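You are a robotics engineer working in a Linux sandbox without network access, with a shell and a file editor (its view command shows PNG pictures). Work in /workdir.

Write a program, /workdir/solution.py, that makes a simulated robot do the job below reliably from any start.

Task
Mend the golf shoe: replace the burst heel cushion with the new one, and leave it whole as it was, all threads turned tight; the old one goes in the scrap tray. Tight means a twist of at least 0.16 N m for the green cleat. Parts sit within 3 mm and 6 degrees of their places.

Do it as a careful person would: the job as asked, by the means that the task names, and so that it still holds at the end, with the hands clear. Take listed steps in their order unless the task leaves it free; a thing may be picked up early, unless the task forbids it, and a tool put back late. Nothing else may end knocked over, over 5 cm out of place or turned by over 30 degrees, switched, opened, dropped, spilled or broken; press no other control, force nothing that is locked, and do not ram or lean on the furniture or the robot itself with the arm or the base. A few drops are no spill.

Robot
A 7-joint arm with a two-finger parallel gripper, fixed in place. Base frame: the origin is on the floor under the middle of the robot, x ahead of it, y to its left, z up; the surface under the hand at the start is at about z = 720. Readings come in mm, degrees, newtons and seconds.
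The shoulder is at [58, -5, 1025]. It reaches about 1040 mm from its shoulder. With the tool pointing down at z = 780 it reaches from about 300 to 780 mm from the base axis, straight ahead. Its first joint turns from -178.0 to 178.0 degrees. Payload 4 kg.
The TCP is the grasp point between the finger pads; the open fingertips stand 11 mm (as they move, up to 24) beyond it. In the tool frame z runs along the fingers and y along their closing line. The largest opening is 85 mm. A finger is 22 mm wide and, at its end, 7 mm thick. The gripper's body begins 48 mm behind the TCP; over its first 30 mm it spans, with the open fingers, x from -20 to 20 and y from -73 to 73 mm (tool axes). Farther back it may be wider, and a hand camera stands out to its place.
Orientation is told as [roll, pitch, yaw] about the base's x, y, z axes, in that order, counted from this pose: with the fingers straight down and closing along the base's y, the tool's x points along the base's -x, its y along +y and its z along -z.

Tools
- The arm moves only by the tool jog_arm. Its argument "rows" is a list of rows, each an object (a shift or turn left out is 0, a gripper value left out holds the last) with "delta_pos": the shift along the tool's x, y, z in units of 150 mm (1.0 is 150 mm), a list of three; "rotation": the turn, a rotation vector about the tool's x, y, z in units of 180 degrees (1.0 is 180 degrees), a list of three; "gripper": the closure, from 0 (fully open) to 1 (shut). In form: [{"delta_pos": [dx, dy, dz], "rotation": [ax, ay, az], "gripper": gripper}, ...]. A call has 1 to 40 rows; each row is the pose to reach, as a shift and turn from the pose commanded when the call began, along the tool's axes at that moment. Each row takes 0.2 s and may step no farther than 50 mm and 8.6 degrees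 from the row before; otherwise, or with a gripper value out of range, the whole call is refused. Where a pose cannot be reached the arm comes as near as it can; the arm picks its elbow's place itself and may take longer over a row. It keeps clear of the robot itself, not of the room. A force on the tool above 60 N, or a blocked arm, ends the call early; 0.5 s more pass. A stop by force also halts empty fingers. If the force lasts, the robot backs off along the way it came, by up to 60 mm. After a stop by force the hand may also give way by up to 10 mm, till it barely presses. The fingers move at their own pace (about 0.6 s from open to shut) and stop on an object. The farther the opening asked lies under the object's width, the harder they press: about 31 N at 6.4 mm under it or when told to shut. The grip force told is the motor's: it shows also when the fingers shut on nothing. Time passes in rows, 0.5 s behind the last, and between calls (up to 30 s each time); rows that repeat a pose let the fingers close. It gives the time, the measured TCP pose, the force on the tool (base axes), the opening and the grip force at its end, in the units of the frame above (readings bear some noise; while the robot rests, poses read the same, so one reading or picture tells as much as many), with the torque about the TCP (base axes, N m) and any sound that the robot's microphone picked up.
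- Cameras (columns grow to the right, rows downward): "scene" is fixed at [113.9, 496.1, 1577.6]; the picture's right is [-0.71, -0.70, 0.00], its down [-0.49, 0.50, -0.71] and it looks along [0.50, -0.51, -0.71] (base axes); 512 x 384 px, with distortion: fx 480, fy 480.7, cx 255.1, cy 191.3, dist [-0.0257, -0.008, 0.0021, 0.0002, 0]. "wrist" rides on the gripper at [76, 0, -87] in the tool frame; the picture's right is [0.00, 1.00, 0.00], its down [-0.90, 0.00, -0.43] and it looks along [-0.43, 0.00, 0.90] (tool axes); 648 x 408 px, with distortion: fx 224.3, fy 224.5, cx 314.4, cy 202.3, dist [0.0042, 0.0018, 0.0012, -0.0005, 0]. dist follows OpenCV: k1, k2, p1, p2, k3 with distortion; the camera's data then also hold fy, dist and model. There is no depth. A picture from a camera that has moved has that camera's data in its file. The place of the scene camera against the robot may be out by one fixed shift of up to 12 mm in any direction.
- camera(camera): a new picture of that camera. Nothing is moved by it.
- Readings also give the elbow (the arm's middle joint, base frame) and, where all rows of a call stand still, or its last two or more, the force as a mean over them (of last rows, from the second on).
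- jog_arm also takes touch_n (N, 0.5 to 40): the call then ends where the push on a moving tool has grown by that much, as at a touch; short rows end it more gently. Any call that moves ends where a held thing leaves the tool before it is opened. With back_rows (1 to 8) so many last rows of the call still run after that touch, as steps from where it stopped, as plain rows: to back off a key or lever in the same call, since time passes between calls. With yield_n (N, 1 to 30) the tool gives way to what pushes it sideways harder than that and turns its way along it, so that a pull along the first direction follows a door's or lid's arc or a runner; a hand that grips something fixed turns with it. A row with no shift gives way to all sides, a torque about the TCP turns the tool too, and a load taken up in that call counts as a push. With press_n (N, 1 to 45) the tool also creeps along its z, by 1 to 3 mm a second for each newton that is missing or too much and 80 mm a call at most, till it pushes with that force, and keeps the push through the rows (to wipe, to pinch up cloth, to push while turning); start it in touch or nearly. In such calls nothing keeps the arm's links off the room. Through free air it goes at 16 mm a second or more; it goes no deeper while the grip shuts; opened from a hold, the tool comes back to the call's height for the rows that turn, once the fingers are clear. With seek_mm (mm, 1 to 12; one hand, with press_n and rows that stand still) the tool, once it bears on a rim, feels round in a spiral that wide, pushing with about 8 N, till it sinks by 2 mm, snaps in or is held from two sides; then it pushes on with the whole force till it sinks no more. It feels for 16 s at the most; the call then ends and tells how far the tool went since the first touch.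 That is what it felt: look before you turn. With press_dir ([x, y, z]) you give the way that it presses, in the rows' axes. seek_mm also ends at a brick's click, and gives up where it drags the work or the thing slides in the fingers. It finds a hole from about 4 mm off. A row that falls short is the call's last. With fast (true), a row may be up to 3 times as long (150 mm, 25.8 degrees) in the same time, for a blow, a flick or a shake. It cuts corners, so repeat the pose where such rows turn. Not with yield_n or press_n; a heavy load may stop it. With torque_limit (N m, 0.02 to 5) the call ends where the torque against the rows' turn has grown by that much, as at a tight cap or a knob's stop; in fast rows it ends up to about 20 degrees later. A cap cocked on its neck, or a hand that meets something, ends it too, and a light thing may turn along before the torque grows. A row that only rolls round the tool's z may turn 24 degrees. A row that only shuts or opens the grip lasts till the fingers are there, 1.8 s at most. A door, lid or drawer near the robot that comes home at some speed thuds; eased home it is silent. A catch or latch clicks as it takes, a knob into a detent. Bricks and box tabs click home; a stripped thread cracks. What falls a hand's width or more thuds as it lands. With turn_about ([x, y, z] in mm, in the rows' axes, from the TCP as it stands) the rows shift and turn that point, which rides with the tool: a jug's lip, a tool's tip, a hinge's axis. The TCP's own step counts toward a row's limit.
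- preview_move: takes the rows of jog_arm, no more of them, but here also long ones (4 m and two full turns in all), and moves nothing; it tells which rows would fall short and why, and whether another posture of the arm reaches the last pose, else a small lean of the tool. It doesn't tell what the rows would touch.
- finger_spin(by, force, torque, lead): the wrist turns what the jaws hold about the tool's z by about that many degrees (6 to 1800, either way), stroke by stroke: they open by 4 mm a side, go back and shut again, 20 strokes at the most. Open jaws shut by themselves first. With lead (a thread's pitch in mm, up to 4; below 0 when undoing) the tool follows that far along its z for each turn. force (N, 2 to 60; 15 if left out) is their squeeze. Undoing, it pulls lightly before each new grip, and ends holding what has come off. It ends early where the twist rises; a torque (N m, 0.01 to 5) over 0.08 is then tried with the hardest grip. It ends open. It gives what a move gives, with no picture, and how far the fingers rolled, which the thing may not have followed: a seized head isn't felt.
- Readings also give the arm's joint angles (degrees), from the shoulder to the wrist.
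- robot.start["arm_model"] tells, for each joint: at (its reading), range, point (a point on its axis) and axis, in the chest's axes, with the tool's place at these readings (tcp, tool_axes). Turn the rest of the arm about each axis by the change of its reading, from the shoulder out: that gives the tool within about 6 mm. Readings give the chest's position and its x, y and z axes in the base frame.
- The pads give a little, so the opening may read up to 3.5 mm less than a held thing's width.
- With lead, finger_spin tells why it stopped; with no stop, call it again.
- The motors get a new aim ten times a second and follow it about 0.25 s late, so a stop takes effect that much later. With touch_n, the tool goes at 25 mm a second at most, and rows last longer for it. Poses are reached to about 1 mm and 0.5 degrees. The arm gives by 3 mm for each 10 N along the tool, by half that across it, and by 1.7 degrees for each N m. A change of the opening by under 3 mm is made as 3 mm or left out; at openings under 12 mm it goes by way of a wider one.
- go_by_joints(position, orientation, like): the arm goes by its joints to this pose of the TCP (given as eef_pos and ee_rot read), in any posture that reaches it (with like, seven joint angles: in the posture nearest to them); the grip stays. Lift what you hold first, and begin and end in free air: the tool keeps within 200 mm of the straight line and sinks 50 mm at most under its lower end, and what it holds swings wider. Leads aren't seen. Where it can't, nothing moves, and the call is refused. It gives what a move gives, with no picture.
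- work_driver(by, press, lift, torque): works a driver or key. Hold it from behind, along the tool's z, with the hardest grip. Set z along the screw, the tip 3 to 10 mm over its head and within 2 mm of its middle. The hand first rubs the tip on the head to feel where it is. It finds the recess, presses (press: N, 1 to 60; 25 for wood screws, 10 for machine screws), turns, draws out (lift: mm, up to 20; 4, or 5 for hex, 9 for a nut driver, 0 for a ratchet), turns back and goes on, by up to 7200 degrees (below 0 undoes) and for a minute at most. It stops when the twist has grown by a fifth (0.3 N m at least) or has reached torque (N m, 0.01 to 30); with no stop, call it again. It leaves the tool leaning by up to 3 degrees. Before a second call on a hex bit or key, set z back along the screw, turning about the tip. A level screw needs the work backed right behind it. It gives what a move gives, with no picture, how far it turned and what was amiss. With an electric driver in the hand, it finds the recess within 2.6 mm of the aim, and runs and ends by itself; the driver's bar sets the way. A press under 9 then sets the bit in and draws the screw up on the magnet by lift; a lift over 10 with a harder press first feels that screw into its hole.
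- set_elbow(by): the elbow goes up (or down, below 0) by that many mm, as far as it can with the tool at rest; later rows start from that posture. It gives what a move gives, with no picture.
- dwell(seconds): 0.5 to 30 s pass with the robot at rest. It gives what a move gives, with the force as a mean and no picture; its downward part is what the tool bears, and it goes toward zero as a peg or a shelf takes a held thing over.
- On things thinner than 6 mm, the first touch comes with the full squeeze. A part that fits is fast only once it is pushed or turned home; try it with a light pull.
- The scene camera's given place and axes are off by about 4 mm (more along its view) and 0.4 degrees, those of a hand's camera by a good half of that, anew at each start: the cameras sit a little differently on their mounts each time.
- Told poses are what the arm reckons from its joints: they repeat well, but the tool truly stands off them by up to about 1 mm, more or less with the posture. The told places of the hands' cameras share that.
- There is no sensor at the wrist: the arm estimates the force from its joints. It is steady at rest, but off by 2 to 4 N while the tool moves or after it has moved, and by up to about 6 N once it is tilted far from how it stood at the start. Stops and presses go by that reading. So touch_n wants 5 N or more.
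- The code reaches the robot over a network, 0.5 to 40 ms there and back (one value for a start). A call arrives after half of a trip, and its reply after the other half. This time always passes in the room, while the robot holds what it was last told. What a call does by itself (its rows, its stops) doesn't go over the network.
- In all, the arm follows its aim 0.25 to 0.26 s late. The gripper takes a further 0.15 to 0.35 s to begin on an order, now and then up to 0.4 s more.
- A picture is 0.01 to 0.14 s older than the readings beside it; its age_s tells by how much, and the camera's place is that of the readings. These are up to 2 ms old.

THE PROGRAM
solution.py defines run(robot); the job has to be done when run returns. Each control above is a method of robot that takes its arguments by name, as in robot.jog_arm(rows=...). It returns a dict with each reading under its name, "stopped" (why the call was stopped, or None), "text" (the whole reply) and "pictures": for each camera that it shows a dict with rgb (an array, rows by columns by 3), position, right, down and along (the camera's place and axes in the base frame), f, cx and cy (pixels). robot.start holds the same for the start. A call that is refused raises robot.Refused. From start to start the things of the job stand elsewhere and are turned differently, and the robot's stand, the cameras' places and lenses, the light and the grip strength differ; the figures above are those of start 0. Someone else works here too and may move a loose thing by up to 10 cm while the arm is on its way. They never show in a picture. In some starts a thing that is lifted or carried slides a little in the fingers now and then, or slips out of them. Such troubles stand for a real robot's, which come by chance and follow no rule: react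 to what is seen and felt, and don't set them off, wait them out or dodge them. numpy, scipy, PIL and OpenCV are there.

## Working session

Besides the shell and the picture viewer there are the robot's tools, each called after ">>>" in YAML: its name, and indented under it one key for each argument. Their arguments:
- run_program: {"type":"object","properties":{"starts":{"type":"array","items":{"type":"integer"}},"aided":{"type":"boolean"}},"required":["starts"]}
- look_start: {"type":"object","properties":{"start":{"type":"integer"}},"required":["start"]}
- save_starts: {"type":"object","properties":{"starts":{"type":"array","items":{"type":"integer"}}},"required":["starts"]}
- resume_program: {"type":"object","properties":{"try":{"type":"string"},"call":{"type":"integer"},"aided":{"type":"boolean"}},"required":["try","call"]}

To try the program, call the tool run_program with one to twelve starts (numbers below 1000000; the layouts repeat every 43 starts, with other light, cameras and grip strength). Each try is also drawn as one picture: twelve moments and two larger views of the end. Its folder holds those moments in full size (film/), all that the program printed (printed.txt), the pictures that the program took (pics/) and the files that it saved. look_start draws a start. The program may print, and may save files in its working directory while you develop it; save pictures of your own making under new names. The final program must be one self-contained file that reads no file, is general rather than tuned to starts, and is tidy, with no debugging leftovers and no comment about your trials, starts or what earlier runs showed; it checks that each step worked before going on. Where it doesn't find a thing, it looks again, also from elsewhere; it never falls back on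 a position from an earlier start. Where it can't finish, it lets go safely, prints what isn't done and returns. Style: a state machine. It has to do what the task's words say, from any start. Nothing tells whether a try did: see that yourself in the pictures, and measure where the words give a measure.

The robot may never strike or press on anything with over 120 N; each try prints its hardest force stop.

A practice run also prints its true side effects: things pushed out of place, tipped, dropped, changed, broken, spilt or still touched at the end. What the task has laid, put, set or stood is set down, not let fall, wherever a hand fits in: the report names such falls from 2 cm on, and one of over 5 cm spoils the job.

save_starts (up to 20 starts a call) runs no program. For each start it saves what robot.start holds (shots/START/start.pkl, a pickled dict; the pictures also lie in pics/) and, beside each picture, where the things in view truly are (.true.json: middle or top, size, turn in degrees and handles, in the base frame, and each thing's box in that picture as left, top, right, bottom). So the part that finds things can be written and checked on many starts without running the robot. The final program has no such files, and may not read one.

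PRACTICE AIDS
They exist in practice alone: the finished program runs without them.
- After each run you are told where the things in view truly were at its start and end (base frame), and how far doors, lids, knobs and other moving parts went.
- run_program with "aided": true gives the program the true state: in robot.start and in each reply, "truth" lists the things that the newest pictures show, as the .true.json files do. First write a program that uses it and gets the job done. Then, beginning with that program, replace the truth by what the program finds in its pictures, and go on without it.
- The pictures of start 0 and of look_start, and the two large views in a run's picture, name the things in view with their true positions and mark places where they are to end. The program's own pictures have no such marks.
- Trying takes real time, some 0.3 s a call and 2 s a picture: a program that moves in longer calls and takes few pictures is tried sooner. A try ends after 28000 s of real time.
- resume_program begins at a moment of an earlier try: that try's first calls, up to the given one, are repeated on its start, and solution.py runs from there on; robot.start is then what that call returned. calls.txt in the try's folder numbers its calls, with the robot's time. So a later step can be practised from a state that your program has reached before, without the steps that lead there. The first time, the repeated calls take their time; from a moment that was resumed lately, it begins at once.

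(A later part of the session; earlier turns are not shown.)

```bash
cd /workdir && cat src/a_base.py src/d_arm.py
```

```text
"""Replace the burst heel cushion of a golf shoe.

The job is a state machine (class Job).  Things are located with the wrist camera, by
fitting their outlines to the edges in its pictures.  Units are mm, degrees and newtons.
A pose is a 4 x 4 matrix.  The shoe's frame lies on the heel seat midway between the two
studs, with x toward the toe; a part's frame lies in the middle of its underside.
"""
import contextlib
import itertools
import math
from collections import Counter, namedtuple
from dataclasses import dataclass, replace
from typing import Callable

import cv2
import numpy as np
from scipy.interpolate import PchipInterpolator
from scipy.optimize import least_squares
from scipy.spatial.transform import Rotation


class Trouble(Exception):
    """A step cannot be finished."""


class Blocked(Exception):
    """The arm has met something, or could not reach its pose."""


class Lost(Exception):
    """The thing that was held has left the fingers."""


# ---------------------------------------------------------------- poses

def pose(position=(0, 0, 0), yaw=0.0):
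    """An upright frame at this position, turned by yaw."""
    return twist([*position, 0, 0, yaw])


def twist(step):
    """The pose given by a shift and a rotation vector."""
    frame = np.eye(4)
    frame[:3, :3] = Rotation.from_rotvec(step[3:], degrees=True).as_matrix()
    frame[:3, 3] = step[:3]
    return frame


def untwist(frame):
    return np.r_[frame[:3, 3], Rotation.from_matrix(frame[:3, :3]).as_rotvec(degrees=True)]


def inverse(frame):
    return np.linalg.inv(frame)


def apply(frame, points):
    return np.asarray(points, float) @ frame[:3, :3].T + frame[:3, 3]


def raised(frame, height):
    return pose((0, 0, height)) @ frame


def wrap(angle, period=360.0):
    return (angle + period / 2) % period - period / 2


def heading(frame):
    """The direction of a frame's x axis, seen from above."""
    return math.degrees(math.atan2(frame[1, 0], frame[0, 0]))


def slant(frame):
    """The angle between a frame's z axis and the vertical."""
    return math.degrees(math.acos(min(1.0, abs(frame[2, 2]))))


def level(frame):
    """The upright frame with the same place and heading."""
    return pose(frame[:3, 3], heading(frame))


def apart(first, second):
    """The distance between two frames, seen from above."""
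    return float(np.linalg.norm(first[:2, 3] - second[:2, 3]))


DOWN = np.diag([-1.0, 1.0, -1.0, 1.0])


def hand_pose(position, yaw, lean=0.0):
    """The tool pointing down; a positive lean moves the wrist toward the camera's side."""
    return pose(position, yaw) @ DOWN @ twist([0, 0, 0, 0, -lean, 0])


def hand_yaw(tool):
    return math.degrees(math.atan2(-tool[0, 1], tool[1, 1]))


def fingertip(width):
    """How far the fingertips stand beyond the TCP at this opening."""
    return math.sqrt(57.15 ** 2 - max(width / 2 - 5, 0) ** 2) - 32.3


# ---------------------------------------------------------------- the arm

NEAREST = 245.0             # the wrist keeps this far from the shoulder, so that the elbow is never fully bent


def camera_pose(picture):
    frame = pose(picture["position"])
    frame[:3, :3] = Rotation.from_matrix(np.c_[picture["right"], picture["down"], picture["along"]]).as_matrix()
    return frame


def hand_spheres(tool, width):
    """Spheres (x, y, z, radius) that hold the hand, its cameras and the wrist at this pose and opening."""
    half, tip = width / 2, fingertip(width)
    sided = [(6, half + 3.5, tip - 6, 6), (-6, half + 3.5, tip - 6, 6), (0, half + 8, tip - 26, 12),
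             (0, half + 14, tip - 48, 17), (0, 38 + 0.3 * half, -60, 22), (55, 25, -165, 30)]
    middle = [(0, 0, -95, 42), (76, 0, -98, 28), (-52, 0, -95, 32)] + [(0, 0, z, 46) for z in range(-135, -320, -40)]
    spheres = np.array(sided + [(x, -y, z, r) for x, y, z, r in sided] + middle)
    return np.c_[apply(tool, spheres[:, :3]), spheres[:, 3]]


class Arm:
    """Moves the robot in base coordinates and keeps its latest readings."""

    def __init__(self, robot):
        self.robot = robot
        self.read(robot.start)
        self.aim = self.tool
        self.mount = inverse(self.tool) @ camera_pose(robot.start["pictures"]["wrist"])
        model = robot.start["arm_model"]
        points = np.array(model["point"])
        self.shoulder = np.array(robot.start["chest position"]) + [*points[0, :2], points[1, 2]]
        self.upper_arm = np.linalg.norm(points[3] - points[1])
        self.forearm = np.linalg.norm(points[5] - points[3])
        self.hand_length = np.linalg.norm(model["tcp"] - points[5])

    def read(self, reply):
        self.tool = pose(reply["eef_pos"])
        self.tool[:3, :3] = Rotation.from_euler("xyz", reply["ee_rot"], degrees=True).as_matrix() @ DOWN[:3, :3]
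        self.width, self.squeeze = reply["width"], reply["gripper_force"]
        self.force = np.array(reply["wrist_force"], float)
        self.joints = reply["joint angles"]
        return reply

    def look(self):
        picture = self.robot.camera(camera="wrist")["pictures"]["wrist"]
        return View(picture, self.tool @ self.mount, self.tool, self.width)

    def middle_yaw(self, position):
        """The hand's yaw at which the last joint stands in the middle of its range."""
        x, y = position[:2] - self.shoulder[:2]
        return math.degrees(math.atan2(y, x)) + 180

    def roll(self, tool):
        """About where the last joint stands at this pose."""
        return wrap(hand_yaw(tool) - self.middle_yaw(tool[:3, 3]))

    def wrist(self, tool):
        """Where the wrist is at this pose, counted from the shoulder."""
        return apply(tool, [0, 0, -self.hand_length]) - self.shoulder

    def inner_slack(self, tool):
        return np.linalg.norm(self.wrist(tool)) - NEAREST

    def slack(self, tool):
        """How far the wrist could move out from this pose before the elbow is straight or the wrist fully bent."""
        wrist = self.wrist(tool)
        span = np.linalg.norm(wrist)
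        fold = math.acos(min((self.forearm ** 2 + span ** 2 - self.upper_arm ** 2) / (2 * self.forearm * span), 1))
        slope = math.asin(wrist[2] / span) - fold
        forearm = np.r_[math.cos(slope) * wrist[:2] / np.linalg.norm(wrist[:2]), math.sin(slope)]
        bend = math.acos(np.clip(forearm @ tool[:3, 2], -1, 1))
        return min(self.upper_arm + self.forearm - span, self.hand_length * (math.radians(108) - bend))

    def is_contorted(self):
        """Whether the wrist has flipped over or the upper arm is wound far round."""
        return self.joints[5] < 0 or abs(self.joints[2]) > 90

    def within_reach(self, tool):
        """This pose or, if it lies too far out or in, the same with the hand leaning just enough."""
        axis = np.cross(tool[:3, 3] - self.shoulder, [0, 0, 1])
        step = twist([0, 0, 0, *(0.8 * axis / np.linalg.norm(axis))])[:3, :3]
        leaning = tool.copy()
        for _ in range(60):
            if self.inner_slack(leaning) < 0:
                leaning[:3, :3] = step.T @ leaning[:3, :3]
            elif self.slack(leaning) < 5:
                leaning[:3, :3] = step @ leaning[:3, :3]
            else:
                break
        return leaning

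    def turn_to(self, goal):
        """The change of yaw that leads to this pose within the last joint's range."""
        turn = wrap(hand_yaw(goal) - hand_yaw(self.aim))
        swing = self.middle_yaw(goal[:3, 3]) - self.middle_yaw(self.aim[:3, 3])
        return min((turn, turn - 360, turn + 360),
                   key=lambda option: abs(self.joints[6] + option - swing) - 10 * (option == turn))

    def path(self, goal, pace):
        turn = self.turn_to(goal)
        shift = goal[:3, 3] - self.aim[:3, 3]
        tilt = untwist(inverse(pose(yaw=turn) @ self.aim) @ goal)[3:]
        count = max(1, math.ceil(np.linalg.norm(shift) / pace), math.ceil((abs(turn) + np.linalg.norm(tilt)) / 6.5))
        poses = [self.aim]
        for share in np.arange(1, count + 1) / count:
            frame = pose(yaw=turn * share) @ self.aim @ twist([0, 0, 0, *(tilt * share)])
            frame[:3, 3] = self.aim[:3, 3] + shift * share
            step = untwist(inverse(poses[-1]) @ self.within_reach(frame))
            parts = 1 + int(np.linalg.norm(step[3:]) / 8)
            poses += [poses[-1] @ twist(step * (part + 1) / parts) for part in range(parts)]
        return poses[1:]

    def follow(self, poses, opening=None, **options):
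        """Go through these poses.  Gives why the arm stopped short, or None."""
        for first in range(0, len(poses), 20):
            part = poses[first:first + 20]
            steps = [untwist(inverse(self.aim) @ frame) for frame in part]
            rows = [{"delta_pos": (step[:3] / 150).tolist(), "rotation": (step[3:] / 180).tolist()} for step in steps]
            if opening is not None:
                rows[0]["gripper"] = 1 - opening / 85
            reply = self.read(self.robot.jog_arm(rows=rows, **options))
            if reply["stopped"] or "out of reach" in reply["text"]:
                self.aim = self.tool
                return reply["stopped"] or "out of reach"
            self.aim = part[-1]
        miss = untwist(inverse(self.aim) @ self.tool)
        self.aim = self.tool if np.abs(miss).max() > 3 else self.aim @ twist(miss / 3)
        return None

    def move(self, goal, pace=45.0, opening=None, **options):
        """Go straight to a pose, by `pace` mm a row.  Gives why the arm stopped short, or None."""
        return self.follow(self.path(self.within_reach(goal), pace), opening, **options)

    def grip(self, opening):
        self.read(self.robot.jog_arm(rows=[{"gripper": 1 - opening / 85}]))

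    def seek(self):
        """Press lightly along the fingers and feel round for a hole."""
        self.read(self.robot.jog_arm(rows=[{"delta_pos": [0, 0, 0]}] * 2, press_n=10, seek_mm=3))
        self.aim = self.tool

    def slide(self, shift):
        """Shift the tool sideways while it presses lightly down."""
        turn = self.aim[:3, :3].T
        rows = [{"delta_pos": (turn @ shift * share / 150).tolist()} for share in np.linspace(0, 1, 16)]
        self.read(self.robot.jog_arm(rows=rows, press_n=7, press_dir=(turn @ [0, 0, -1]).tolist()))
        self.aim = self.tool

    def swing(self, goal):
        """Go to a pose in free air by the joints, with the elbow up."""
        like = [self.middle_yaw(goal[:3, 3]) - 180, 30, 0, 70, 0, 80, self.roll(goal)]
        angles = Rotation.from_matrix(goal[:3, :3] @ DOWN[:3, :3]).as_euler("xyz", degrees=True)
        reply = self.read(self.robot.go_by_joints(position=goal[:3, 3].tolist(), orientation=angles.tolist(),
                                                  like=[float(angle) for angle in like]))
        self.aim = self.tool
        return reply["stopped"]

    def spin(self, **options):
        reply = self.read(self.robot.finger_spin(**options))
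        self.aim = self.tool
        return reply
```

```bash
cd /workdir && cat src/f_worker.py
```

```text
# ---------------------------------------------------------------- moving, feeling and looking

class Worker(Bench):
    """The small skills that the states are made of."""

    def __init__(self, arm):
        super().__init__(arm)
        self.held = None            # the thing between the fingers
        self.in_hand = None         # its pose in the tool's frame
        self.sure_grip = False      # it was taken from lying flat on the board, so that pose can be trusted

    def holds(self, kind):
        return self.arm.squeeze > 10 and abs(self.arm.width - kind.width) < 5

    def check_hold(self):
        if self.held and not self.holds(self.held.kind):
            raise Lost

    def go(self, goal, pace=45.0, opening=None):
        """Move through free air; slowly, and ready to stop at a touch, where that is close beside the shoe."""
        tight = (self.landmarks is not None and not self.on_shoe(goal)
                 and self.clearance(hand_spheres(goal, self.arm.width), self.things) < 10)
        stopped = self.arm.move(goal, 5, opening, touch_n=20) if tight else self.arm.move(goal, pace, opening)
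        self.check_hold()
        if stopped:
            raise Blocked(stopped)

    def rise(self):
        gap = self.shoe[2, 3] + TRAVEL - self.arm.aim[2, 3]
        if gap > 12:
            self.go(raised(self.arm.aim, gap), 35)

    def unwind(self):
        """Bring the arm back to its usual posture, high over the board."""
        self.arm.move(raised(self.arm.aim, TRAVEL))
        with contextlib.suppress(self.arm.robot.Refused):
            self.arm.swing(self.arm.within_reach(self.over((60, -130, 2 * TRAVEL))))

    def travel(self, goal, opening=None):
        """Go up, across and down to a pose.  A hand that leans steeply is set upright to turn round."""
        self.rise()
        if self.arm.is_contorted():
            self.unwind()
        gap = max(self.shoe[2, 3] + TRAVEL - goal[2, 3], 0)
        if abs(self.arm.turn_to(goal)) > 60 and max(slant(self.arm.aim), slant(goal)) > 45:
            for frame in (self.arm.aim, raised(goal, gap)):
                self.go(hand_pose(frame[:3, 3] + [0, 0, 45], hand_yaw(frame)))
        self.go(raised(goal, gap), opening=opening)
        if gap:
            self.go(goal, 25)

    def feel_way(self, goal, pace=3.0, force=6.0):
        """Move slowly toward a pose until something resists.  Gives the tool's height over that pose."""
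        self.arm.move(goal, pace, touch_n=force)
        self.check_hold()
        return self.arm.tool[2, 3] - goal[2, 3]

    def feel_top(self, thing, margin=5.0):
        """Touch a thing in its place with the shut fingers.  Gives how much too high it stands."""
        touch = self.over(apply(thing.home, [0, 0, thing.kind.height + fingertip(0)]))
        self.go(raised(touch, STUD_TIP), opening=0)
        errors = []
        for _ in range(2):
            self.go(raised(touch, margin + 2), 20)
            errors.append(self.feel_way(raised(touch, -margin), pace=2) - margin)
        self.go(raised(touch, STUD_TIP))
        return min(errors)

    def release(self):
        """Let the held thing go and draw the hand clear of it."""
        thing, self.held = self.held, None
        thing.pose = self.arm.tool @ self.in_hand
        self.arm.grip(thing.kind.opening)
        self.go(raised(self.arm.aim, 45), 20)

    def set_down(self, landing, leeway=math.inf):
        """Set the held thing down on the board, unless it meets something more than `leeway` too soon.

        `landing` is the pose in which it is to lie, in the tool's frame.
        """
        thing = self.held
        place = self.plan_parking(thing, landing)
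        tool = place @ inverse(landing)
        self.travel(raised(tool, 35))
        self.feel_way(raised(tool, 8), pace=5)
        if self.feel_way(raised(tool, -14)) - 14 > leeway:
            self.bumps.append(place)
            return False
        self.release()
        thing.pose = place
        return True

    def push(self, stroke):
        """Lead the shut fingertips along a stroke, if there is one.  Gives whether there is."""
        if stroke is None:
            return False
        self.travel(raised(stroke[0], 45), 0)
        if self.feel_way(stroke[0], pace=5) < 5:
            self.feel_way(stroke[1], pace=5, force=10)
        self.go(raised(self.arm.aim, 30), 15)
        return True

    def visit_shoe(self):
        """Go above the shoe and see how it stands; beside it with the plate, which would hide it."""
        side = -90 if self.held and self.held.face is PLATE else 0
        near, far = (50, side, TRAVEL), (90, side, TRAVEL + 70)
        for position in (near, near, far, near):
            goal = self.over(position)
            self.travel(goal, None if self.held else 85)
            view = self.arm.look()
            if self.watch_shoe(view) and position is near and apart(goal, self.over(near)) < 10:
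                return view
        raise Trouble("the shoe is not to be seen where it stood")

    def sees_heel_seated(self, view):
        fit = spot(HEEL, [view], self.shoe, 3)
        return fit is not None and np.abs(untwist(inverse(self.shoe) @ fit.pose)).max() < 3

    def best_match(self, thing, view, around, radius, heights):
        """The best match for a thing near a pose, tried on several levels, or None."""
        spread = LEVEL if thing is self.tray else ASLANT
        fits = [spot(thing.kind, [view], raised(around, height), radius, spread, self.doubles(thing))
                for height in heights]
        return max(filter(None, fits), key=lambda fit: fit.support, default=None)

    def survey_shoe(self, thing):
        """Look for a thing anywhere on top of the shoe."""
        view = self.visit_shoe()
        return self.best_match(thing, view, self.shoe @ pose((60, 0, 0)), 110, range(-5, 56, 15))

    def look_down(self, frame, yaw):
        """A picture of the board round a place, taken from over the shoe's height."""
        self.travel(self.vantage([*frame[:2, 3], self.board(0, 0)[2, 3]], TRAVEL - BOARD_LEVEL + 10, yaw))
        return self.arm.look()

    def board_views(self, thing):
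        """Pictures of where a thing last was, then of the whole board, each with the place that it looks at."""
        places = [self.board(x, y) for x, y in LOOKOUTS]
        if thing.pose is not None:
            places.insert(0, pose([*thing.pose[:2, 3], places[0][2, 3]]))
        for turn, place in itertools.product((180, 270), places):
            with contextlib.suppress(Blocked):
                yield self.look_down(place, heading(self.shoe) + turn), place

    def survey_board(self, thing):
        """Look for a thing that lies flat anywhere on the board; a second picture gives its height."""
        for view, around in self.board_views(thing):
            fit = self.best_match(thing, view, around, 260, (0, 15) if thing in self.layers else (0,))
            if fit and self.is_near(fit.pose) and thing is not self.tray:
                along = self.shoe[:3, 0] * math.copysign(70, apply(inverse(self.shoe), fit.pose[:3, 3])[0] - 60)
                views = [view, self.look_down(pose(along) @ fit.pose, hand_yaw(self.arm.aim))]
                fit = spot(thing.kind, views, fit.pose, 25, ASLANT, self.doubles(thing))
                if fit and thing.back:
                    fit = fit._replace(pose=self.tell_face(thing, fit.pose, views))
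            if fit and self.is_near(fit.pose):
                return fit
        return None

    def survey_patch(self, thing):
        """Look for a thing by its colour alone, and again from above it.  Gives whether it is found."""
        for view, around in self.board_views(thing):
            frame = self.patch_of(thing, view)
            if frame is not None and apart(frame, around) > 25:
                frame = self.patch_of(thing, self.look_down(frame, hand_yaw(self.arm.aim)))
            if frame is not None:
                thing.pose = frame
                return True
        return False

    def find_tray(self):
        fit = self.survey_board(self.tray) or self.survey_board(self.tray)
        if fit is None:
            raise Trouble(f"{self.tray.name} is not to be found")
        self.tray.pose = fit.pose

    def is_scrapped(self):
        """Whether a new look at the tray shows the burst cushion in it."""
        self.find_tray()
        view = self.arm.look()
        return any(self.in_tray(view.on_level(blob, self.tray.pose[2, 3] + 18).mean(axis=0))
                   for blob in view.blobs(is_brown, least=40))

    def examine(self, thing):
        """Measure a thing's pose from two places just above it.  Gives whether it is there."""
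        kind, hover = thing.kind, self.arm.aim
        sides = [hover @ pose((x, y, -25)) for x in (35, -15) for y in (35, -35)]
        self.go(min(sides, key=lambda side: self.awkwardness(side, kind.opening, [thing])))
        views = [self.arm.look()]
        self.go(hover)
        views.append(self.arm.look())
        return self.fit_seated(thing, views) or self.fit_loose(thing, views)

    def fit_seated(self, thing, views):
        """Whether a thing that is taken to be in its place is seen there; if so, its pose is brought up to date."""
        home = self.shoe @ thing.home
        if thing.kind is CLEAT or np.abs(untwist(inverse(home) @ thing.pose)).max() > 3:
            return False
        fit = refine(thing.kind.outline, views, home, LEVEL)
        if fit.support < 0.65 or apart(fit.pose, home) > 3:
            return False
        thing.pose = refine(thing.kind.outline, views[1:], fit.pose, LEVEL).pose
        return True

    def fit_loose(self, thing, views):
        """The same for a thing that may lie anyhow near its last pose; after misses a poorer match will do."""
        kind, doubles, leniency = thing.kind, self.doubles(thing), 0.07 * min(len(self.misses), 3)
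        upright = spot(kind, views, level(thing.pose), 25, UPRIGHT, doubles, leniency)
        aslant = spot(kind, views, thing.pose, 25, ASLANT, doubles, leniency)
        if aslant and (upright is None or upright.support < min(aslant.support - 0.1, 0.7)):
            thing.pose = aslant.pose
        elif upright:
            home, ground = self.shoe @ thing.home, self.ground(upright.pose[:3, 3])
            if apart(upright.pose, home) < 4 and upright.pose[2, 3] < home[2, 3] + kind.doubt:
                upright.pose[2, 3] = home[2, 3]
            elif abs(upright.pose[2, 3] - ground) < kind.doubt:
                upright.pose[2, 3] = ground
            thing.pose = refine(kind.outline, views[1:], upright.pose, LEVEL).pose
        if thing.back and (upright or aslant):
            thing.pose = self.tell_face(thing, thing.pose, views)
        return bool(upright or aslant)

    def tell_face(self, layer, frame, views):
        """See which way up a layer lies at about this pose, by the lopsided outline round its holes.

        Gives its pose, which is measured anew where it lies tilted or upside down.
        """
        half = layer.kind.height / 2
        middle = frame @ pose((0, 0, half))
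        starts = [middle] + [level(middle) @ twist([0, 0, 0, roll, 0, 0]) for roll in (-22, 22)]
        fits = []
        for kind in (layer.face, layer.back):
            outline = kind.outline + stud_holes(kind.height, LIGHT if layer.face is TREAD else kind.tone)
            fits.append(max((refine(outline, views, start @ pose((0, 0, half - kind.height)), ASLANT)
                             for start in starts), key=lambda fit: fit.support))
        was, layer.upside_down = layer.upside_down, fits[1].support > fits[0].support + 0.03
        best = fits[layer.upside_down].pose
        return best if was or layer.upside_down or slant(best) > 8 else frame

    def is_at(self, kind, frame):
        """Whether a new picture shows such a thing at this pose."""
        fit = spot(kind, [self.arm.look()], frame, 4, ASLANT, leniency=0.1)
        return fit is not None and apart(fit.pose, frame) < 4

    def see_hold(self):
        """Measure how the held thing lies between the fingers.  Gives whether it is held squarely."""
        kind, view = self.held.kind, self.arm.look()
        outline = kind.held or kind.outline
        if kind is CLEAT:
            starts = search(outline, view, self.arm.tool @ self.in_hand, 6, np.arange(0, 45, 4), 0.6, 1)
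        else:
            starts = [self.arm.tool @ pose((shift, 0, 0)) @ self.in_hand for shift in (0, -4, 4)]
        fits = [refine(outline, [view], start, kind.play, reaches=(6, 4, 3, 2, 2, 1.5)) for start in starts]
        fit = max(fits, key=lambda fit: fit.support, default=None)
        if fit is None or fit.support < 0.45:
            return False
        self.in_hand = squared(kind, inverse(self.arm.tool) @ fit.pose)
        return is_square(self.in_hand)

    def reach_cleat(self, cleat, lift):
        """Put the open fingers round a cleat on its stud.  Gives the hand's pose, or None."""
        seat = raised(self.shoe @ cleat.home, lift)
        grip = self.grip_pose(CLEAT, seat)
        self.go(raised(grip, 22), opening=CLEAT.opening)
        return grip if self.feel_way(grip, pace=5) < 2 and self.is_at(CLEAT, seat) else None
```

```bash
cd /workdir && cat src/g_job.py
```

```text
# ---------------------------------------------------------------- the job

THREAD_PITCH = 1.25
TIGHT = 0.28                # N m, safely over the 0.16 that is asked
TRIES = 20                  # passes through any one state for one task

Task = namedtuple("Task", "action thing")


class Job(Worker):
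    """Works through a list of tasks.  Each state does one step, checks it and names the next state."""

    def __init__(self, robot):
        super().__init__(Arm(robot))
        self.robot = robot
        self.tasks = [Task("find", self.tray), *(Task("unscrew", cleat) for cleat in self.cleats),
                      Task("set aside", self.heel), Task("scrap", self.old),
                      Task("fit", self.new), Task("fit", self.heel),
                      *(Task(action, cleat) for action in ("fit", "tighten") for cleat in self.cleats[::-1]),
                      Task("look in the tray for", self.old), Task("look over", self.heel)]
        self.passes = Counter()

    @property
    def thing(self):
        return self.tasks[0].thing

    @property
    def fitting(self):
        return self.tasks[0].action in ("fit", "tighten")

    def count(self, state):
        """How often this state has been entered for the present task."""
        return self.passes[state, self.tasks[0]]

    def run(self):
        state = self.find_shoe
        try:
            while state:
                self.passes[state, self.tasks[0]] += 1
                if self.count(state) > TRIES:
                    raise Trouble(f"no headway in the state '{state.__name__}'")
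                try:
                    state = state()
                except Lost:
                    state = self.recover
                except Blocked:
                    state = self.back_off
        except (Trouble, self.robot.Refused) as trouble:
            self.give_up(trouble)

    def give_up(self, trouble):
        """Set down what is held, lift the hand clear and say what is left to do."""
        print(f"Stopped: {trouble}.")
        with contextlib.suppress(Blocked, Lost, self.robot.Refused):
            if self.held:
                self.set_down(self.in_hand)
        with contextlib.suppress(Blocked, Lost, self.robot.Refused):
            if self.shoe is not None:
                self.rise()
        for action, thing in self.tasks:
            print(f"Not done: {action} {thing.name}.")

    # ------------------------------------------------------------ the shoe

    def find_shoe(self):
        """Look down at the shoe, where the first pictures suggest it and then all round."""
        height = WORKTOP + 10 - BOARD_LEVEL
        hints = [find_cleat_pattern(View(picture, camera_pose(picture)), height)
                 for picture in self.robot.start["pictures"].values()]
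        points = [hint[:3, 3] for hint in hints if hint is not None]
        points += [apply(pose(yaw=yaw), [radius, 0, 0]) for radius in (660, 480) for yaw in (0, -25, 25, -50, 50)]
        for point in points:
            for _ in range(3):
                self.arm.swing(self.vantage([*point[:2], height], 200, self.arm.middle_yaw(point)))
                self.shoe = find_cleat_pattern(self.arm.look(), height)
                if self.shoe is None:
                    break
                last, point = point, apply(self.shoe, [60, 0, 0])
                if np.linalg.norm((point - last)[:2]) < 40:
                    return self.measure_shoe
        raise Trouble("the shoe is not to be found")

    def measure_shoe(self):
        """Calibrate the camera on the cleats from several sides, and feel the shoe's height."""
        arm, views, sightings = self.arm, [], []
        for x, y, height, turn in ((60, 0, 125, 0), (20, 0, 150, 280), (120, -40, 115, 250), (75, 0, 115, 180)):
            self.go(self.vantage(apply(self.shoe, [x, y, 0]), height, heading(self.shoe) + turn))
            views.append(arm.look())
            sightings.append(sight_cleats(views[-1], self.shoe, 14))
            if sum(map(len, sightings)) < 3 * len(views):
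                return self.find_shoe
            _, self.shoe, _ = bundle(views, sightings, self.shoe, np.array([0.01] * 6 + [50] * 4))
        spread = np.array([3, 3, 3, 0.2, 0.2, 0.2, 50, 50, 50, 50])
        _, self.shoe, miss = bundle(views, sightings, self.shoe, spread)
        if miss > 0.5 or len(set().union(*sightings)) < 5:
            return self.find_shoe

        error = self.feel_top(self.heel, 10)
        if abs(error) > 9:
            return self.find_shoe
        self.shoe[2, 3] += error
        spread[8] = 0.01
        offset, self.shoe, _ = bundle(views, sightings, self.shoe, spread)
        arm.mount = arm.mount @ offset

        self.landmarks = WAIST.where(WAIST.points[:, 0] > 52)
        for number in (2, 3, 4):
            phase = next(heading(found[number]) for found in sightings[::-1] if number in found) - heading(self.shoe)
            self.landmarks += CLEAT.outline.moved(pose(CLEAT_SEATS[number], phase))
        for thing in (*self.cleats, self.heel, self.old):
            thing.pose = self.shoe @ thing.home
        return self.begin_task

    def locate_tray(self):
        self.find_tray()
        return self.end_task

    def inspect(self):
        view = self.visit_shoe()
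        if len(sight_cleats(view, self.shoe, 3)) < 5 or not self.sees_heel_seated(view):
            return self.inspect
        return self.end_task

    # ------------------------------------------------------------ tasks

    def begin_task(self):
        action, thing = self.tasks[0]
        if action == "set aside" or action == "fit" and thing.pose is None:
            return self.locate
        if action in ("unscrew", "scrap", "tighten"):
            self.visit_shoe()
        return {"find": self.locate_tray, "unscrew": self.unscrew, "scrap": self.approach, "fit": self.approach,
                "tighten": self.screw_on, "look in the tray for": self.check_scrap, "look over": self.inspect}[action]

    def end_task(self):
        self.tasks.pop(0)
        if self.tasks:
            return self.begin_task
        print("The shoe is mended, and the burst cushion lies in the scrap tray.")
        return None

    def recover(self):
        """Go on after the held thing has slipped from the fingers."""
        self.release()
        return self.locate

    def back_off(self):
        """Go on after the arm has been stopped."""
        if self.landmarks is None:
            self.go(raised(self.arm.aim, 60))
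            return self.find_shoe
        self.visit_shoe()
        return self.deliver if self.held else self.begin_task

    def split(self):
        """Go on layer by layer, since the heel's layers may no longer lie true on one another."""
        tasks = [Task("set aside", layer) for layer in self.layers[::-1]]
        for task in self.tasks:
            if task.thing is not self.heel or task.action == "look over":
                tasks.append(task)
            elif task.action == "fit":
                tasks += [Task("fit", layer) for layer in self.layers]
        for layer in self.layers:
            layer.pose = self.heel.pose @ layer.home
        self.tasks, self.heel.pose = tasks, None
        return self.begin_task

    # ------------------------------------------------------------ taking a thing

    def locate(self):
        thing = self.thing
        if thing is self.heel:
            return self.locate_heel
        if thing is self.old and self.count(self.locate) > 4 and self.is_scrapped():
            print("The burst cushion fell into the tray and could not be laid there anew.")
            return self.end_task
        surveys = self.survey_shoe, self.survey_board
        first, second = surveys if self.count(self.locate) % 2 else surveys[::-1]
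        fit = first(thing) or second(thing)
        if fit is None:
            return self.topple
        thing.pose = fit.pose
        return self.approach

    def locate_heel(self):
        """Find the heel's layers in their place, or still stacked on the board."""
        if self.sees_heel_seated(self.visit_shoe()):
            self.heel.pose = self.shoe @ self.heel.home
            return self.approach
        if self.count(self.locate_heel) > 4 or self.survey_shoe(self.heel):
            return self.split
        fit = self.survey_board(self.heel)
        if fit is None or slant(fit.pose) > 8 or abs(fit.pose[2, 3] - self.board(0, 0)[2, 3]) > 7:
            return self.split
        self.heel.pose = fit.pose
        return self.approach

    def topple(self):
        """Push over a small thing whose face is not to be seen, as it may stand on its edge."""
        thing = self.thing
        if thing.kind.edgewise and self.survey_patch(thing):
            self.misses.clear()
            return self.locate if self.push(self.plan_toppling(thing, (1, -1))) else self.drag
        if self.count(self.topple) > 4:
            raise Trouble(f"{thing.name} is not to be found")
        if thing.back:
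            thing.upside_down = not thing.upside_down       # so that its other side is looked for next
        return self.postpone

    def postpone(self):
        """Clear away the other layers first, as they may cover this one."""
        if self.thing in self.layers and not self.fitting:
            task = self.tasks.pop(0)
            self.tasks.insert(sum(other.action == "set aside" for other in self.tasks), task)
        return self.locate

    def approach(self):
        """Hover over the thing, ready to grip it, and measure how it lies."""
        thing, kind = self.thing, self.thing.kind
        grip = self.plan_grip(thing)
        if grip is None:
            return self.drag
        self.travel(raised(grip, HOVER), kind.opening)
        if not self.examine(thing):
            self.misses.append(grip)
            return self.topple if kind.edgewise and len(self.misses) % 2 == 0 else self.locate
        if kind is CLEAT and apart(thing.pose, self.shoe @ thing.home) < 3:
            return self.unscrew
        if self.tasks[0].action == "set aside" and self.on_board(thing.pose) and not thing.upside_down:
            return self.end_task
        better = self.plan_grip(thing)
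        return self.grasp if better is not None and thing.kind is kind and alike(grip, better) else self.approach

    def drag(self):
        """Bring out a thing that lies too near the shoe to be gripped, in turns by its edge and by its top."""
        thing = self.thing
        if self.in_tray(thing.pose[:3, 3]):
            return self.locate
        stroke = self.plan_drag(thing)
        by_edge = stroke is None or self.count(self.drag) % 2 == (thing in self.layers)
        if by_edge and self.push(self.plan_shove(thing)):
            return self.locate
        if stroke is None:
            raise Trouble(f"there is no room to reach {thing.name}")
        start, end = stroke
        self.travel(raised(start, 30), 0)
        if self.feel_way(raised(start, -25)) < 45:
            self.arm.slide(end[:3, 3] - start[:3, 3])
        self.go(raised(self.arm.aim, 25), 15)
        return self.locate

    def grasp(self):
        arm, thing, kind = self.arm, self.thing, self.thing.kind
        grip = self.plan_grip(thing)
        self.misses.append(grip)
        self.go(raised(grip, kind.height + 9), 20)
        retry = self.locate if len(self.misses) < 3 else self.postpone
        if self.feel_way(grip, pace=5) > 3.5 or not self.is_at(kind, thing.pose):
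            return retry
        arm.grip(kind.width - 11)
        if not self.holds(kind):
            arm.grip(kind.opening)
            return retry
        self.misses.clear()
        if thing in self.layers and not self.on_board(thing.pose) and not self.on_shoe(thing.pose):
            self.bumps.append(thing.pose)
        self.held, self.in_hand = thing, clamped(kind, inverse(arm.tool) @ thing.pose)
        crosswise = kind.period == 180 and arm.width > kind.width + 1.1
        if crosswise and self.in_hand[0, 0] > 0.5:
            self.in_hand = squared(kind, self.in_hand @ pose(yaw=90))
        self.sure_grip = self.on_board(thing.pose) and is_square(self.in_hand) and not thing.upside_down
        return self.lift

    def lift(self):
        """Raise the gripped thing clear of the studs; let it be if it sticks."""
        start = self.arm.aim
        if self.feel_way(raised(start, 42), pace=5, force=15) > -5:
            return self.deliver
        self.feel_way(start, force=15)
        self.release()
        return self.locate

    def unscrew(self):
        cleat = self.thing
        if self.reach_cleat(cleat, 0) is None:
            return self.locate
        for _ in range(4):
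            if "come off" in str(self.arm.spin(by=-1800, lead=-THREAD_PITCH, torque=0.6)["stopped"]):
                self.held, self.in_hand = cleat, DOWN @ pose((0, 0, -CLEAT.tips - fingertip(CLEAT.width)), 180)
                self.sure_grip = False
                return self.lift
        return self.locate

    # ------------------------------------------------------------ putting it where it goes

    def deliver(self):
        if self.thing is self.old:
            return self.scrap
        if self.thing.upside_down and can_overturn(self.in_hand):
            return self.turn_over if self.thing.kind is CLEAT else self.tip_over
        return self.insert if self.fitting and self.sure_grip else self.park

    def park(self):
        """Set the held thing down on the board: for later, or to get a better grip on it."""
        self.rise()
        self.see_hold()
        if not self.set_down(self.in_hand, leeway=6 * self.count(self.park)):
            self.visit_shoe()
            return self.park
        if self.thing is not self.heel:
            return self.approach if self.fitting or self.thing in self.layers else self.end_task
        if not self.fitting:
            return self.check_bare
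        return self.split if self.count(self.park) > 1 else self.approach

    def check_bare(self):
        """See by the burst cushion that no layer of the heel has stayed behind."""
        view = self.visit_shoe()
        return self.end_task if spot(OLD_CUSHION, [view], self.old.pose, 3) else self.split

    def turn_over(self):
        """Stand the cleat, which is held aslant, on its edge and push it over onto its other face."""
        cleat = self.held
        cleat.upside_down = False
        self.set_down(self.in_hand @ twist([0, 0, CLEAT.height / 2, 0, -90, 0]) @ pose((0, 0, -CLEAT.edgewise / 2)))
        self.push(self.plan_toppling(cleat, (1,)))
        return self.locate

    def tip_over(self):
        """Stand the layer, which is held aslant, on its end and let it tip over onto its back."""
        layer = self.held
        self.rise()
        self.see_hold()
        self.set_down(toppled(layer.kind, self.in_hand))
        layer.upside_down = False
        return self.approach

    def scrap(self):
        self.find_tray()
        tool = self.plan_scrapping(self.in_hand)
        self.travel(raised(tool, 40))
        self.feel_way(raised(tool, 6), pace=5)
        fit = refine(TRAY.outline, [self.arm.look()], self.tray.pose, [3, 3, 0, 0, 0, 3], reaches=(10, 6, 4, 3, 2))
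        if fit.support < 0.4 or apart(fit.pose, self.tray.pose) > 10 or self.feel_way(raised(tool, -8)) > 14:
            return self.scrap
        self.release()
        return self.check_scrap

    def check_scrap(self):
        return self.end_task if self.is_scrapped() else self.locate

    def insert(self):
        """Put the held thing in its place on the shoe."""
        thing, kind = self.thing, self.thing.kind
        self.visit_shoe()
        for clear in (12, 5):
            if not self.see_hold():
                return self.park
            seated = self.shoe @ thing.home @ inverse(self.in_hand)
            above = raised(seated, STUD_TIP - thing.home[2, 3] + clear)
            self.go(above)
        short = self.feel_way(raised(seated, -2), pace=2.5, force=8) - 2
        if short > kind.rest + 1.5:
            self.arm.seek()
            self.check_hold()
            short = self.feel_way(raised(seated, -2), pace=2.5, force=8) - 2
        if short > kind.rest + 2:
            self.feel_way(raised(above, 8), pace=5, force=15)
            return self.insert if self.count(self.insert) % 2 else self.park
        self.release()
        return self.screw_on if kind is CLEAT else self.check_seat

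    def screw_on(self):
        grip = self.reach_cleat(self.thing, 2)
        if grip is None:
            return self.locate
        for _ in range(3):
            if "torque" in str(self.arm.spin(by=900, lead=THREAD_PITCH, torque=TIGHT)["stopped"]):
                self.go(raised(self.arm.aim, 25), 15)
                return self.check_seat
            self.go(grip)
        self.thing.upside_down = True       # its two faces look alike, but only one takes the thread
        return self.locate

    def check_seat(self):
        thing = self.thing
        if not -2 < self.feel_top(thing) < 1:
            return self.locate
        thing.pose = self.shoe @ thing.home
        return self.end_task


def run(robot):
    Job(robot).run()
```

```bash
cd /workdir && cat src/e_bench.py
```

```text
# ---------------------------------------------------------------- the bench

WORKTOP = 720.0             # about where the table is; the true heights are measured
TRAVEL = 105.0              # the TCP's height over the heel seat on its way about
CRAMPED = 160.0             # the awkwardness from which a pose of the hand is ruled out
HOVER = 45.0                # the hand's height over its grip while it measures a thing
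OVERTURN = -50              # the hand's lean when it takes a thing to turn it over
LOOKOUTS = [(260, -20), (60, -90), (-200, -30), (60, 0), (400, -40), (60, -230), (60, 110)]


@dataclass(eq=False)
class Thing:
    name: str
    face: Kind
    home: np.ndarray = None     # its place in the shoe's frame
    parking: float = 0.0        # where along the shoe it is best set aside
    back: Kind = None           # what it is like when upside down, where that differs
    pose: np.ndarray = None     # where it was last seen or set down
    upside_down: bool = False

    @property
    def kind(self):
        return self.back if self.upside_down and self.back else self.face


def squared(kind, in_hand):
    """Of a thing's poses in the hand that look alike, the one whose front faces the camera."""
    if kind is CLEAT:
        return in_hand @ pose(yaw=-heading(DOWN @ in_hand @ pose(yaw=180)))
    return in_hand if in_hand[0, 0] > -0.5 or kind.period > 180 else in_hand @ pose(yaw=180)


def clamped(kind, in_hand):
    """The pose that a thing takes in the hand when the fingers shut on its sides."""
    middle = [0, 0, kind.height / 2]
    frame = twist([0, 0, 0, math.degrees(math.atan(in_hand[1, 2] / in_hand[2, 2])), 0, 0]) @ in_hand
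    frame[:3, 3] += apply(in_hand, middle) - apply(frame, middle)
    frame[1, 3] = 0
    return squared(kind, frame)


def toppled(kind, frame):
    """Where a layer comes to lie when it is stood on its far end, tilted beyond the upright and let go."""
    end = kind.outline.points[:, 0].max()
    return frame @ twist([end, 0, kind.outline.points[0, 2], 0, -106, 0]) @ pose((end, 0, 0), 180)


def cheapest(options):
    """The choice with the least cost among pairs of cost and choice, or None."""
    return min(options, key=lambda option: option[0], default=(0, None))[1]


def alike(first, second):
    """Whether two poses of the hand are much the same."""
    return bool(np.all(np.abs(untwist(inverse(first) @ second)) < [10, 10, 20, 15, 15, 25]))


def is_square(in_hand):
    """Whether a thing is held upright, with its front toward the camera."""
    return in_hand[0, 0] > 0.9 and slant(in_hand) < 7


def can_overturn(in_hand):
    """Whether a thing is held so aslant, with its front end pointing away, that it can be stood on that end."""
    return min(in_hand[0, 2], in_hand[2, 0]) > 0.68


class Bench:
    """Where the shoe and the things around it are, and the poses that the hand can take among them."""

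    def __init__(self, arm):
        self.arm = arm
        pocket = pose((0, 0, POCKET_FLOOR))
        self.cleats = [Thing("the rear heel cleat", CLEAT, pose(CLEAT_SEATS[0]), -130),
                       Thing("the front heel cleat", CLEAT, pose(CLEAT_SEATS[1]), -80)]
        self.heel = Thing("the heel's three layers", HEEL, pose(), 20)
        self.layers = [Thing("the heel wedge", WEDGE, pose(), back=overturned(WEDGE, grip_x=-12, width=55)),
                       Thing("the shank plate", PLATE, pose((0, 0, 14), 180),
                             back=overturned(PLATE, stilt=9, width=21, opening=38)),
                       Thing("the heel tread", TREAD, pose((0, 0, 17)), back=overturned(TREAD, grip_x=-12))]
        self.old = Thing("the burst cushion", OLD_CUSHION, pocket, 160)
        self.new = Thing("the new cushion", NEW_CUSHION, pocket, 160)
        self.tray = Thing("the scrap tray", TRAY)
        self.things = [*self.cleats, self.heel, *self.layers, self.old, self.new, self.tray]
        self.shoe = None            # the shoe's pose
        self.landmarks = None       # the edges of the shoe that stay in sight all along
        self.board_view = None      # the latest picture from above the shoe
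        self.misses = []            # the grips that have come to nothing
        self.bumps = []             # the places on the board where something unseen lies in the way

    def over(self, position):
        """The upright hand at a place in the shoe's frame, with the camera on the toe's side."""
        return hand_pose(apply(self.shoe, position), heading(self.shoe) + 180)

    def board(self, x, y, yaw=0.0):
        return self.shoe @ pose((x, y, BOARD_LEVEL), yaw)

    def on_shoe(self, frame):
        return frame[2, 3] > self.shoe[2, 3] - 40

    def on_board(self, frame):
        return abs(frame[2, 3] - self.board(0, 0)[2, 3]) < 0.1

    def is_near(self, frame):
        """Whether a pose lies on the board or on the table round it, short of the leaflet."""
        x, y, _ = apply(inverse(self.shoe), frame[:3, 3])
        return -420 < x < 550 and -450 < y < 170

    def in_tray(self, point):
        return bool(np.all(np.abs(apply(inverse(self.tray.pose), point)[:2]) < [50, 40]))

    def ground(self, point):
        """The height of the board at a point or, beside the board, of the table."""
        x, y, _ = apply(inverse(self.shoe), point)
        return self.shoe[2, 3] + (BOARD_LEVEL if -355 < x < 485 and -185 < y < 115 else TABLE_LEVEL)

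    def vantage(self, point, height, yaw):
        """The hand's pose from which the camera has a good view of a point."""
        back = 76 - (height + 87) * 0.25
        tool = hand_pose(np.asarray(point) + [0, 0, height], yaw) @ pose((-back, 0, 0))
        inward = pose(yaw=self.arm.middle_yaw(tool[:3, 3]))[:3, 0]
        return pose(inward * max(25 - self.arm.slack(tool), 0) * 1.2) @ tool

    def watch_shoe(self, view):
        """Bring the shoe's pose up to date from a picture taken above it."""
        fit = refine(self.landmarks, [view], self.shoe, [1, 1, 0, 0, 0, 0.03], reaches=(3, 2, 1.5, 1.5))
        if fit.support < 0.6:
            starts = search(self.landmarks, view, self.shoe, 130, np.arange(-40, 41, 1.5), 1.5)
            fits = [refine(self.landmarks, [view], start, [4, 4, 0, 0, 0, 3]) for start in starts]
            fit = max(fits, key=lambda fit: fit.support * fit.seen, default=fit)
        if fit.support < 0.6 or fit.seen < 0.3:
            return False
        for thing in self.things:
            if thing.pose is not None and self.on_shoe(thing.pose):
                thing.pose = fit.pose @ inverse(self.shoe) @ thing.pose
        self.shoe, self.board_view = fit.pose, view
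        return True

    def doubles(self, thing):
        """The poses of the other things that look like this one."""
        if thing.kind is not CLEAT:
            return []
        return ([self.shoe @ pose(seat) for seat in CLEAT_SEATS[2:]]
                + [cleat.pose for cleat in self.cleats if cleat is not thing])

    def clearance(self, spheres, ignore):
        """The least distance of these spheres (base frame) from the shoe, its stand and the things around."""
        capsules = [(self.board(0, 0), *span, 37 - BOARD_LEVEL) for span in ((-12, 95, 39), (95, 142, 46))]
        capsules += [(self.board(0, y), -5, 135, 36, 14) for y in (-30, 30)]
        for thing in self.things:
            if thing.pose is not None and not self.on_shoe(thing.pose) and thing not in ignore:
                parts = TRAY_WALLS if thing is self.tray else [(pose(), *thing.kind.span)]
                capsules += [(thing.pose @ frame, *span, thing.kind.height) for frame, *span in parts]
        least = math.inf
        for frame, start, end, radius, height in capsules:
            x, y, z = apply(inverse(frame), spheres[:, :3]).T
            side = np.hypot(x - np.clip(x, start, end), y) - radius
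            gaps = np.where(z > height, np.hypot(np.maximum(side, 0), z - height), side)
            least = min(least, (gaps - spheres[:, 3]).min())
        return least

    def awkwardness(self, tool, opening, ignore):
        """How much a pose near the board, and the way down to it, suffer from tight room or the arm's limits."""
        way = [self.arm.within_reach(raised(tool, height)) for height in (0, 60, 120)]
        spheres = np.vstack([hand_spheres(frame, opening) for frame in way])
        beyond_board = (apply(inverse(self.shoe), spheres[:, :3])[:, 1] + spheres[:, 3]).max() - 150
        return (12 * max(12 - self.clearance(spheres, ignore), 0) + 2 * max(beyond_board, 0)
                + 10 * max(18 - min(self.arm.slack(tool), self.arm.inner_slack(tool)), 0)
                + 3 * max(abs(self.arm.roll(tool)) - 135, 0))

    def grip_pose(self, kind, frame, turn=180.0, lean=0.0):
        """The hand's pose round a thing that lies at `frame`, with the fingertips clear of the ground."""
        corner = 1.5 + 6 * math.cos(math.radians(lean)) + 11 * math.sin(math.radians(abs(lean)))
        pivot = hand_pose([kind.grip_x, 0, max(kind.tips + 6, corner)], turn, lean)
        return (level(frame) if kind.edgewise else frame) @ pivot @ pose((0, 0, 6 - fingertip(kind.width)))

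    def plan_grip(self, thing):
        """The hand's pose that takes the thing where it lies, or None if there is no room."""
        kind, on_shoe = thing.kind, self.on_shoe(thing.pose)
        leans = [0] if on_shoe else range(-50, 51, 10)
        options = []
        for turn, lean in itertools.product(kind.turns, leans):
            tool = self.grip_pose(kind, thing.pose, turn, lean)
            cost = 0 if on_shoe else self.awkwardness(tool, kind.opening, [thing])
            if cost < CRAMPED:
                cost += abs(lean) + 0.05 * abs(wrap(hand_yaw(tool) - heading(self.shoe) - 180))
                in_hand = clamped(kind, inverse(tool) @ thing.pose)
                cost += 40 * (not is_square(in_hand))
                cost += 200 * (thing.upside_down and slant(thing.pose) < 12 and not can_overturn(in_hand))
                cost += 25 * sum(alike(tool, miss) for miss in self.misses)
                options.append((cost - 8 * alike(raised(tool, HOVER), self.arm.aim), tool))
        return cheapest(options)

    def plan_touch(self, thing, ways, steepest):
        """The hand's poses that lead the shut fingertips along the easiest of some ways, or None.

        The ways are given in the thing's frame, for the lowest edge of the fingertips.
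        """
        options = []
        for way, turn, lean in itertools.product(ways, range(0, 360, 45), range(-steepest, steepest + 1, 10)):
            tip = hand_pose([0, 0, 0], turn, lean) @ pose((-11 * np.sign(lean), 0, -fingertip(0)))
            tools = [level(thing.pose) @ pose(point) @ tip for point in way]
            cost = max(self.awkwardness(tool, 0, [thing, *self.layers]) for tool in tools)
            if cost < CRAMPED:
                options.append((cost + abs(lean) + 0.2 * (turn % 90), tools))
        return cheapest(options)

    def plan_toppling(self, thing, sides):
        """The start and end of a rising stroke that tips a thing off its edge toward one of these sides, or None."""
        half, top = thing.kind.height / 2, thing.kind.edgewise
        landings = {side: np.array([[*apply(thing.pose, [side * (half + top / 2), 0, 0]), top / 2]]) for side in sides}
        return self.plan_touch(thing, [[(-side * (half + 18), 0, 0.3 * top), (side * half, 0, top)]
                                       for side in sides if self.clearance(landings[side], [thing]) > 0], 0)

    def ways_out(self, thing):
        """Directions in a thing's frame, first those that lead to where there is room to grip it."""

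        def cramp(direction):
            grips = (self.grip_pose(thing.kind, level(thing.pose) @ pose(length * direction)) for length in (55, 140))
            return sum(self.awkwardness(grip, thing.kind.opening, self.things) for grip in grips)

        return sorted((pose(yaw=yaw)[:3, 0] for yaw in range(0, 360, 30)), key=cramp)

    def plan_drag(self, thing):
        """The start and end of a stroke that draws a thing out by its top, or None."""
        top = np.array([0, 0, max(thing.kind.height, thing.kind.edgewise)])
        ways = ([top + share * thing.kind.size * direction, top + length * direction]
                for share, length, direction in itertools.product((-0.3, 0.6), (50, 25, 10), self.ways_out(thing)[:2]))
        return next(filter(None, (self.plan_touch(thing, [way], 50) for way in ways)), None)

    def plan_shove(self, thing):
        """The start and end of a stroke that pushes a thing out by its edge, or None."""
        for direction in self.ways_out(thing)[:7]:
            edge = (thing.kind.outline.points @ direction).min() * direction + [0, 0, 2]
            stroke = self.plan_touch(thing, [[edge - 16 * direction, edge + 55 * direction]], 50)
            if stroke:
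                return stroke
        return None

    def patch_of(self, thing, view):
        """Where a patch of a thing's colour and size is seen on the ground, with x across its narrow way; or None."""
        kind = thing.kind
        for blob in view.blobs(kind.colour, least=25):
            ground = self.ground(view.on_level(blob, self.board(0, 0)[2, 3]).mean(axis=0))
            middle = ground + kind.edgewise / 2
            doubles = [view.on_level(view.pixels(frame[:3, 3]), middle)[0, :2] for frame in self.doubles(thing)]
            centre, sides, angle = cv2.minAreaRect(view.on_level(blob, middle)[:, :2].astype(np.float32))
            frame = pose((*centre, ground), angle + 90 * (sides[0] > sides[1]))
            if (0.5 * kind.height < min(sides) and 0.7 * kind.edgewise < max(sides) < 1.8 * kind.edgewise
                    and len(blob) > 0.7 * cv2.contourArea(cv2.convexHull(blob.astype(np.int32)))
                    and all(math.dist(centre, double) > 22 for double in doubles)
                    and self.is_near(frame) and not self.in_tray(frame[:3, 3])
                    and self.clearance(np.array([[*centre, ground + 15, 0]]), [thing]) > 0):
                return frame
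        return None

    def bareness(self, frames, kind):
        """For each pose, the share of the board round a thing lying there that is seen to be free."""
        start, end, radius = kind.span
        margin = radius + 12
        x, y = np.meshgrid(np.arange(start - margin, end + margin + 1, 4), np.arange(-margin, margin + 1, 4))
        patch = np.c_[x.ravel(), y.ravel(), np.zeros(x.size)]
        points = np.array([apply(frame, patch) for frame in frames])
        seen = self.board_view.sees(points)
        colours = np.log(self.board_view.sample(self.board_view.pixels(points)).clip(0) + 10)
        colours -= np.median(colours[seen], axis=0)
        shade = colours.mean(axis=-1)
        plain = (np.abs(colours - shade[..., None]).max(axis=-1) < 0.09) & (np.abs(shade) < 0.55)
        return np.where(seen, plain, 0.8).mean(axis=1)

    def plan_parking(self, thing, landing):
        """Where on the board a held thing is best set down, so that it can be taken again squarely."""
        kind = thing.kind
        start, end, radius = kind.span
        body = np.array([(x, 0, 0) for x in np.linspace(start, end, 5)])
        spots = list(itertools.product(range(-280, 381, 12), (-130, -145, -70, -10)))
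        options = []
        for (x, y), bare in zip(spots, self.bareness([self.board(x, y) for x, y in spots], kind)):
            room = self.clearance(np.c_[apply(self.board(x, y), body), np.full(5, radius)], [thing])
            cost = 0.1 * abs(x - thing.parking) + 0.3 * abs(y + 130) + 600 * (1 - bare) + 10 * max(22 - room, 0)
            cost += 150 * any(apart(self.board(x, y), bump) < kind.size + 45 for bump in [*self.bumps, self.tray.pose])
            options += [(cost, self.board(x, y, yaw)) for yaw in range(0, 360, kind.period)]
        best, least = None, math.inf
        for cost, place in sorted(options, key=lambda option: option[0]):
            if cost < least:
                tools = place @ inverse(landing), self.grip_pose(kind, place, lean=OVERTURN * thing.upside_down)
                cost += max(self.awkwardness(tool, kind.opening, [thing]) for tool in tools)
                cost += 0.05 * abs(self.arm.turn_to(tools[0]))
            if cost < least:
                best, least = place, cost
        return best

    def plan_scrapping(self, in_hand):
        """The hand's pose that lays the burst cushion in the middle of the tray."""
        options = []
        for turn, lean in itertools.product(range(0, 360, 15), range(-45, 46, 5)):
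            hand = hand_pose([0, 0, 0], heading(self.tray.pose) + turn, lean)
            tilt = slant(hand @ in_hand)
            middle = apply(self.tray.pose, [0, 0, TRAY_FLOOR + 8 + 18 * math.sin(math.radians(tilt))])
            tool = pose(middle) @ hand @ pose(-apply(in_hand, [0, 0, 8]))
            cost = tilt + 0.2 * max(lean, 0) + 0.03 * abs(wrap(hand_yaw(tool) - hand_yaw(self.arm.aim)))
            options.append((cost + self.awkwardness(tool, OLD_CUSHION.opening, [self.old, self.tray]), tool))
        return cheapest(options)
```

```bash
cd /workdir && ls runs | tail -15 && d=$(ls -d runs/031*28* 2>/dev/null | head -1); echo $d; ls $d | head; grep -n "finger_spin" $d/calls.txt | cut -c1-330 | head -40
```

```text
030_start872
030_start873
030_start876
030_start880
030_start882
031_start1
031_start10
031_start13
031_start2
031_start22
031_start28
031_start4
031_start5
031_start872
031_start9
runs/031_start28
calls.txt
ck.pkl
film
film.png
log.txt
meta.pkl
pics
printed.txt
solution.py
29:29 117.8 s finger_spin
30:30 136.4 s finger_spin
48:48 196.4 s finger_spin
49:49 247.7 s finger_spin
50:50 286.0 s finger_spin
51:51 347.9 s finger_spin
99:99 459.2 s finger_spin
100:100 492.1 s finger_spin
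101:101 542.7 s finger_spin
102:102 611.3 s finger_spin
118:118 673.9 s finger_spin
119:119 736.6 s finger_spin
120:120 782.6 s finger_spin
121:121 850.9 s finger_spin
168:168 971.9 s finger_spin
169:169 1007.9 s finger_spin
170:170 1071.5 s finger_spin
171:171 1115.2 s finger_spin
202:202 1231.2 s finger_spin
203:203 1249.5 s finger_spin
```

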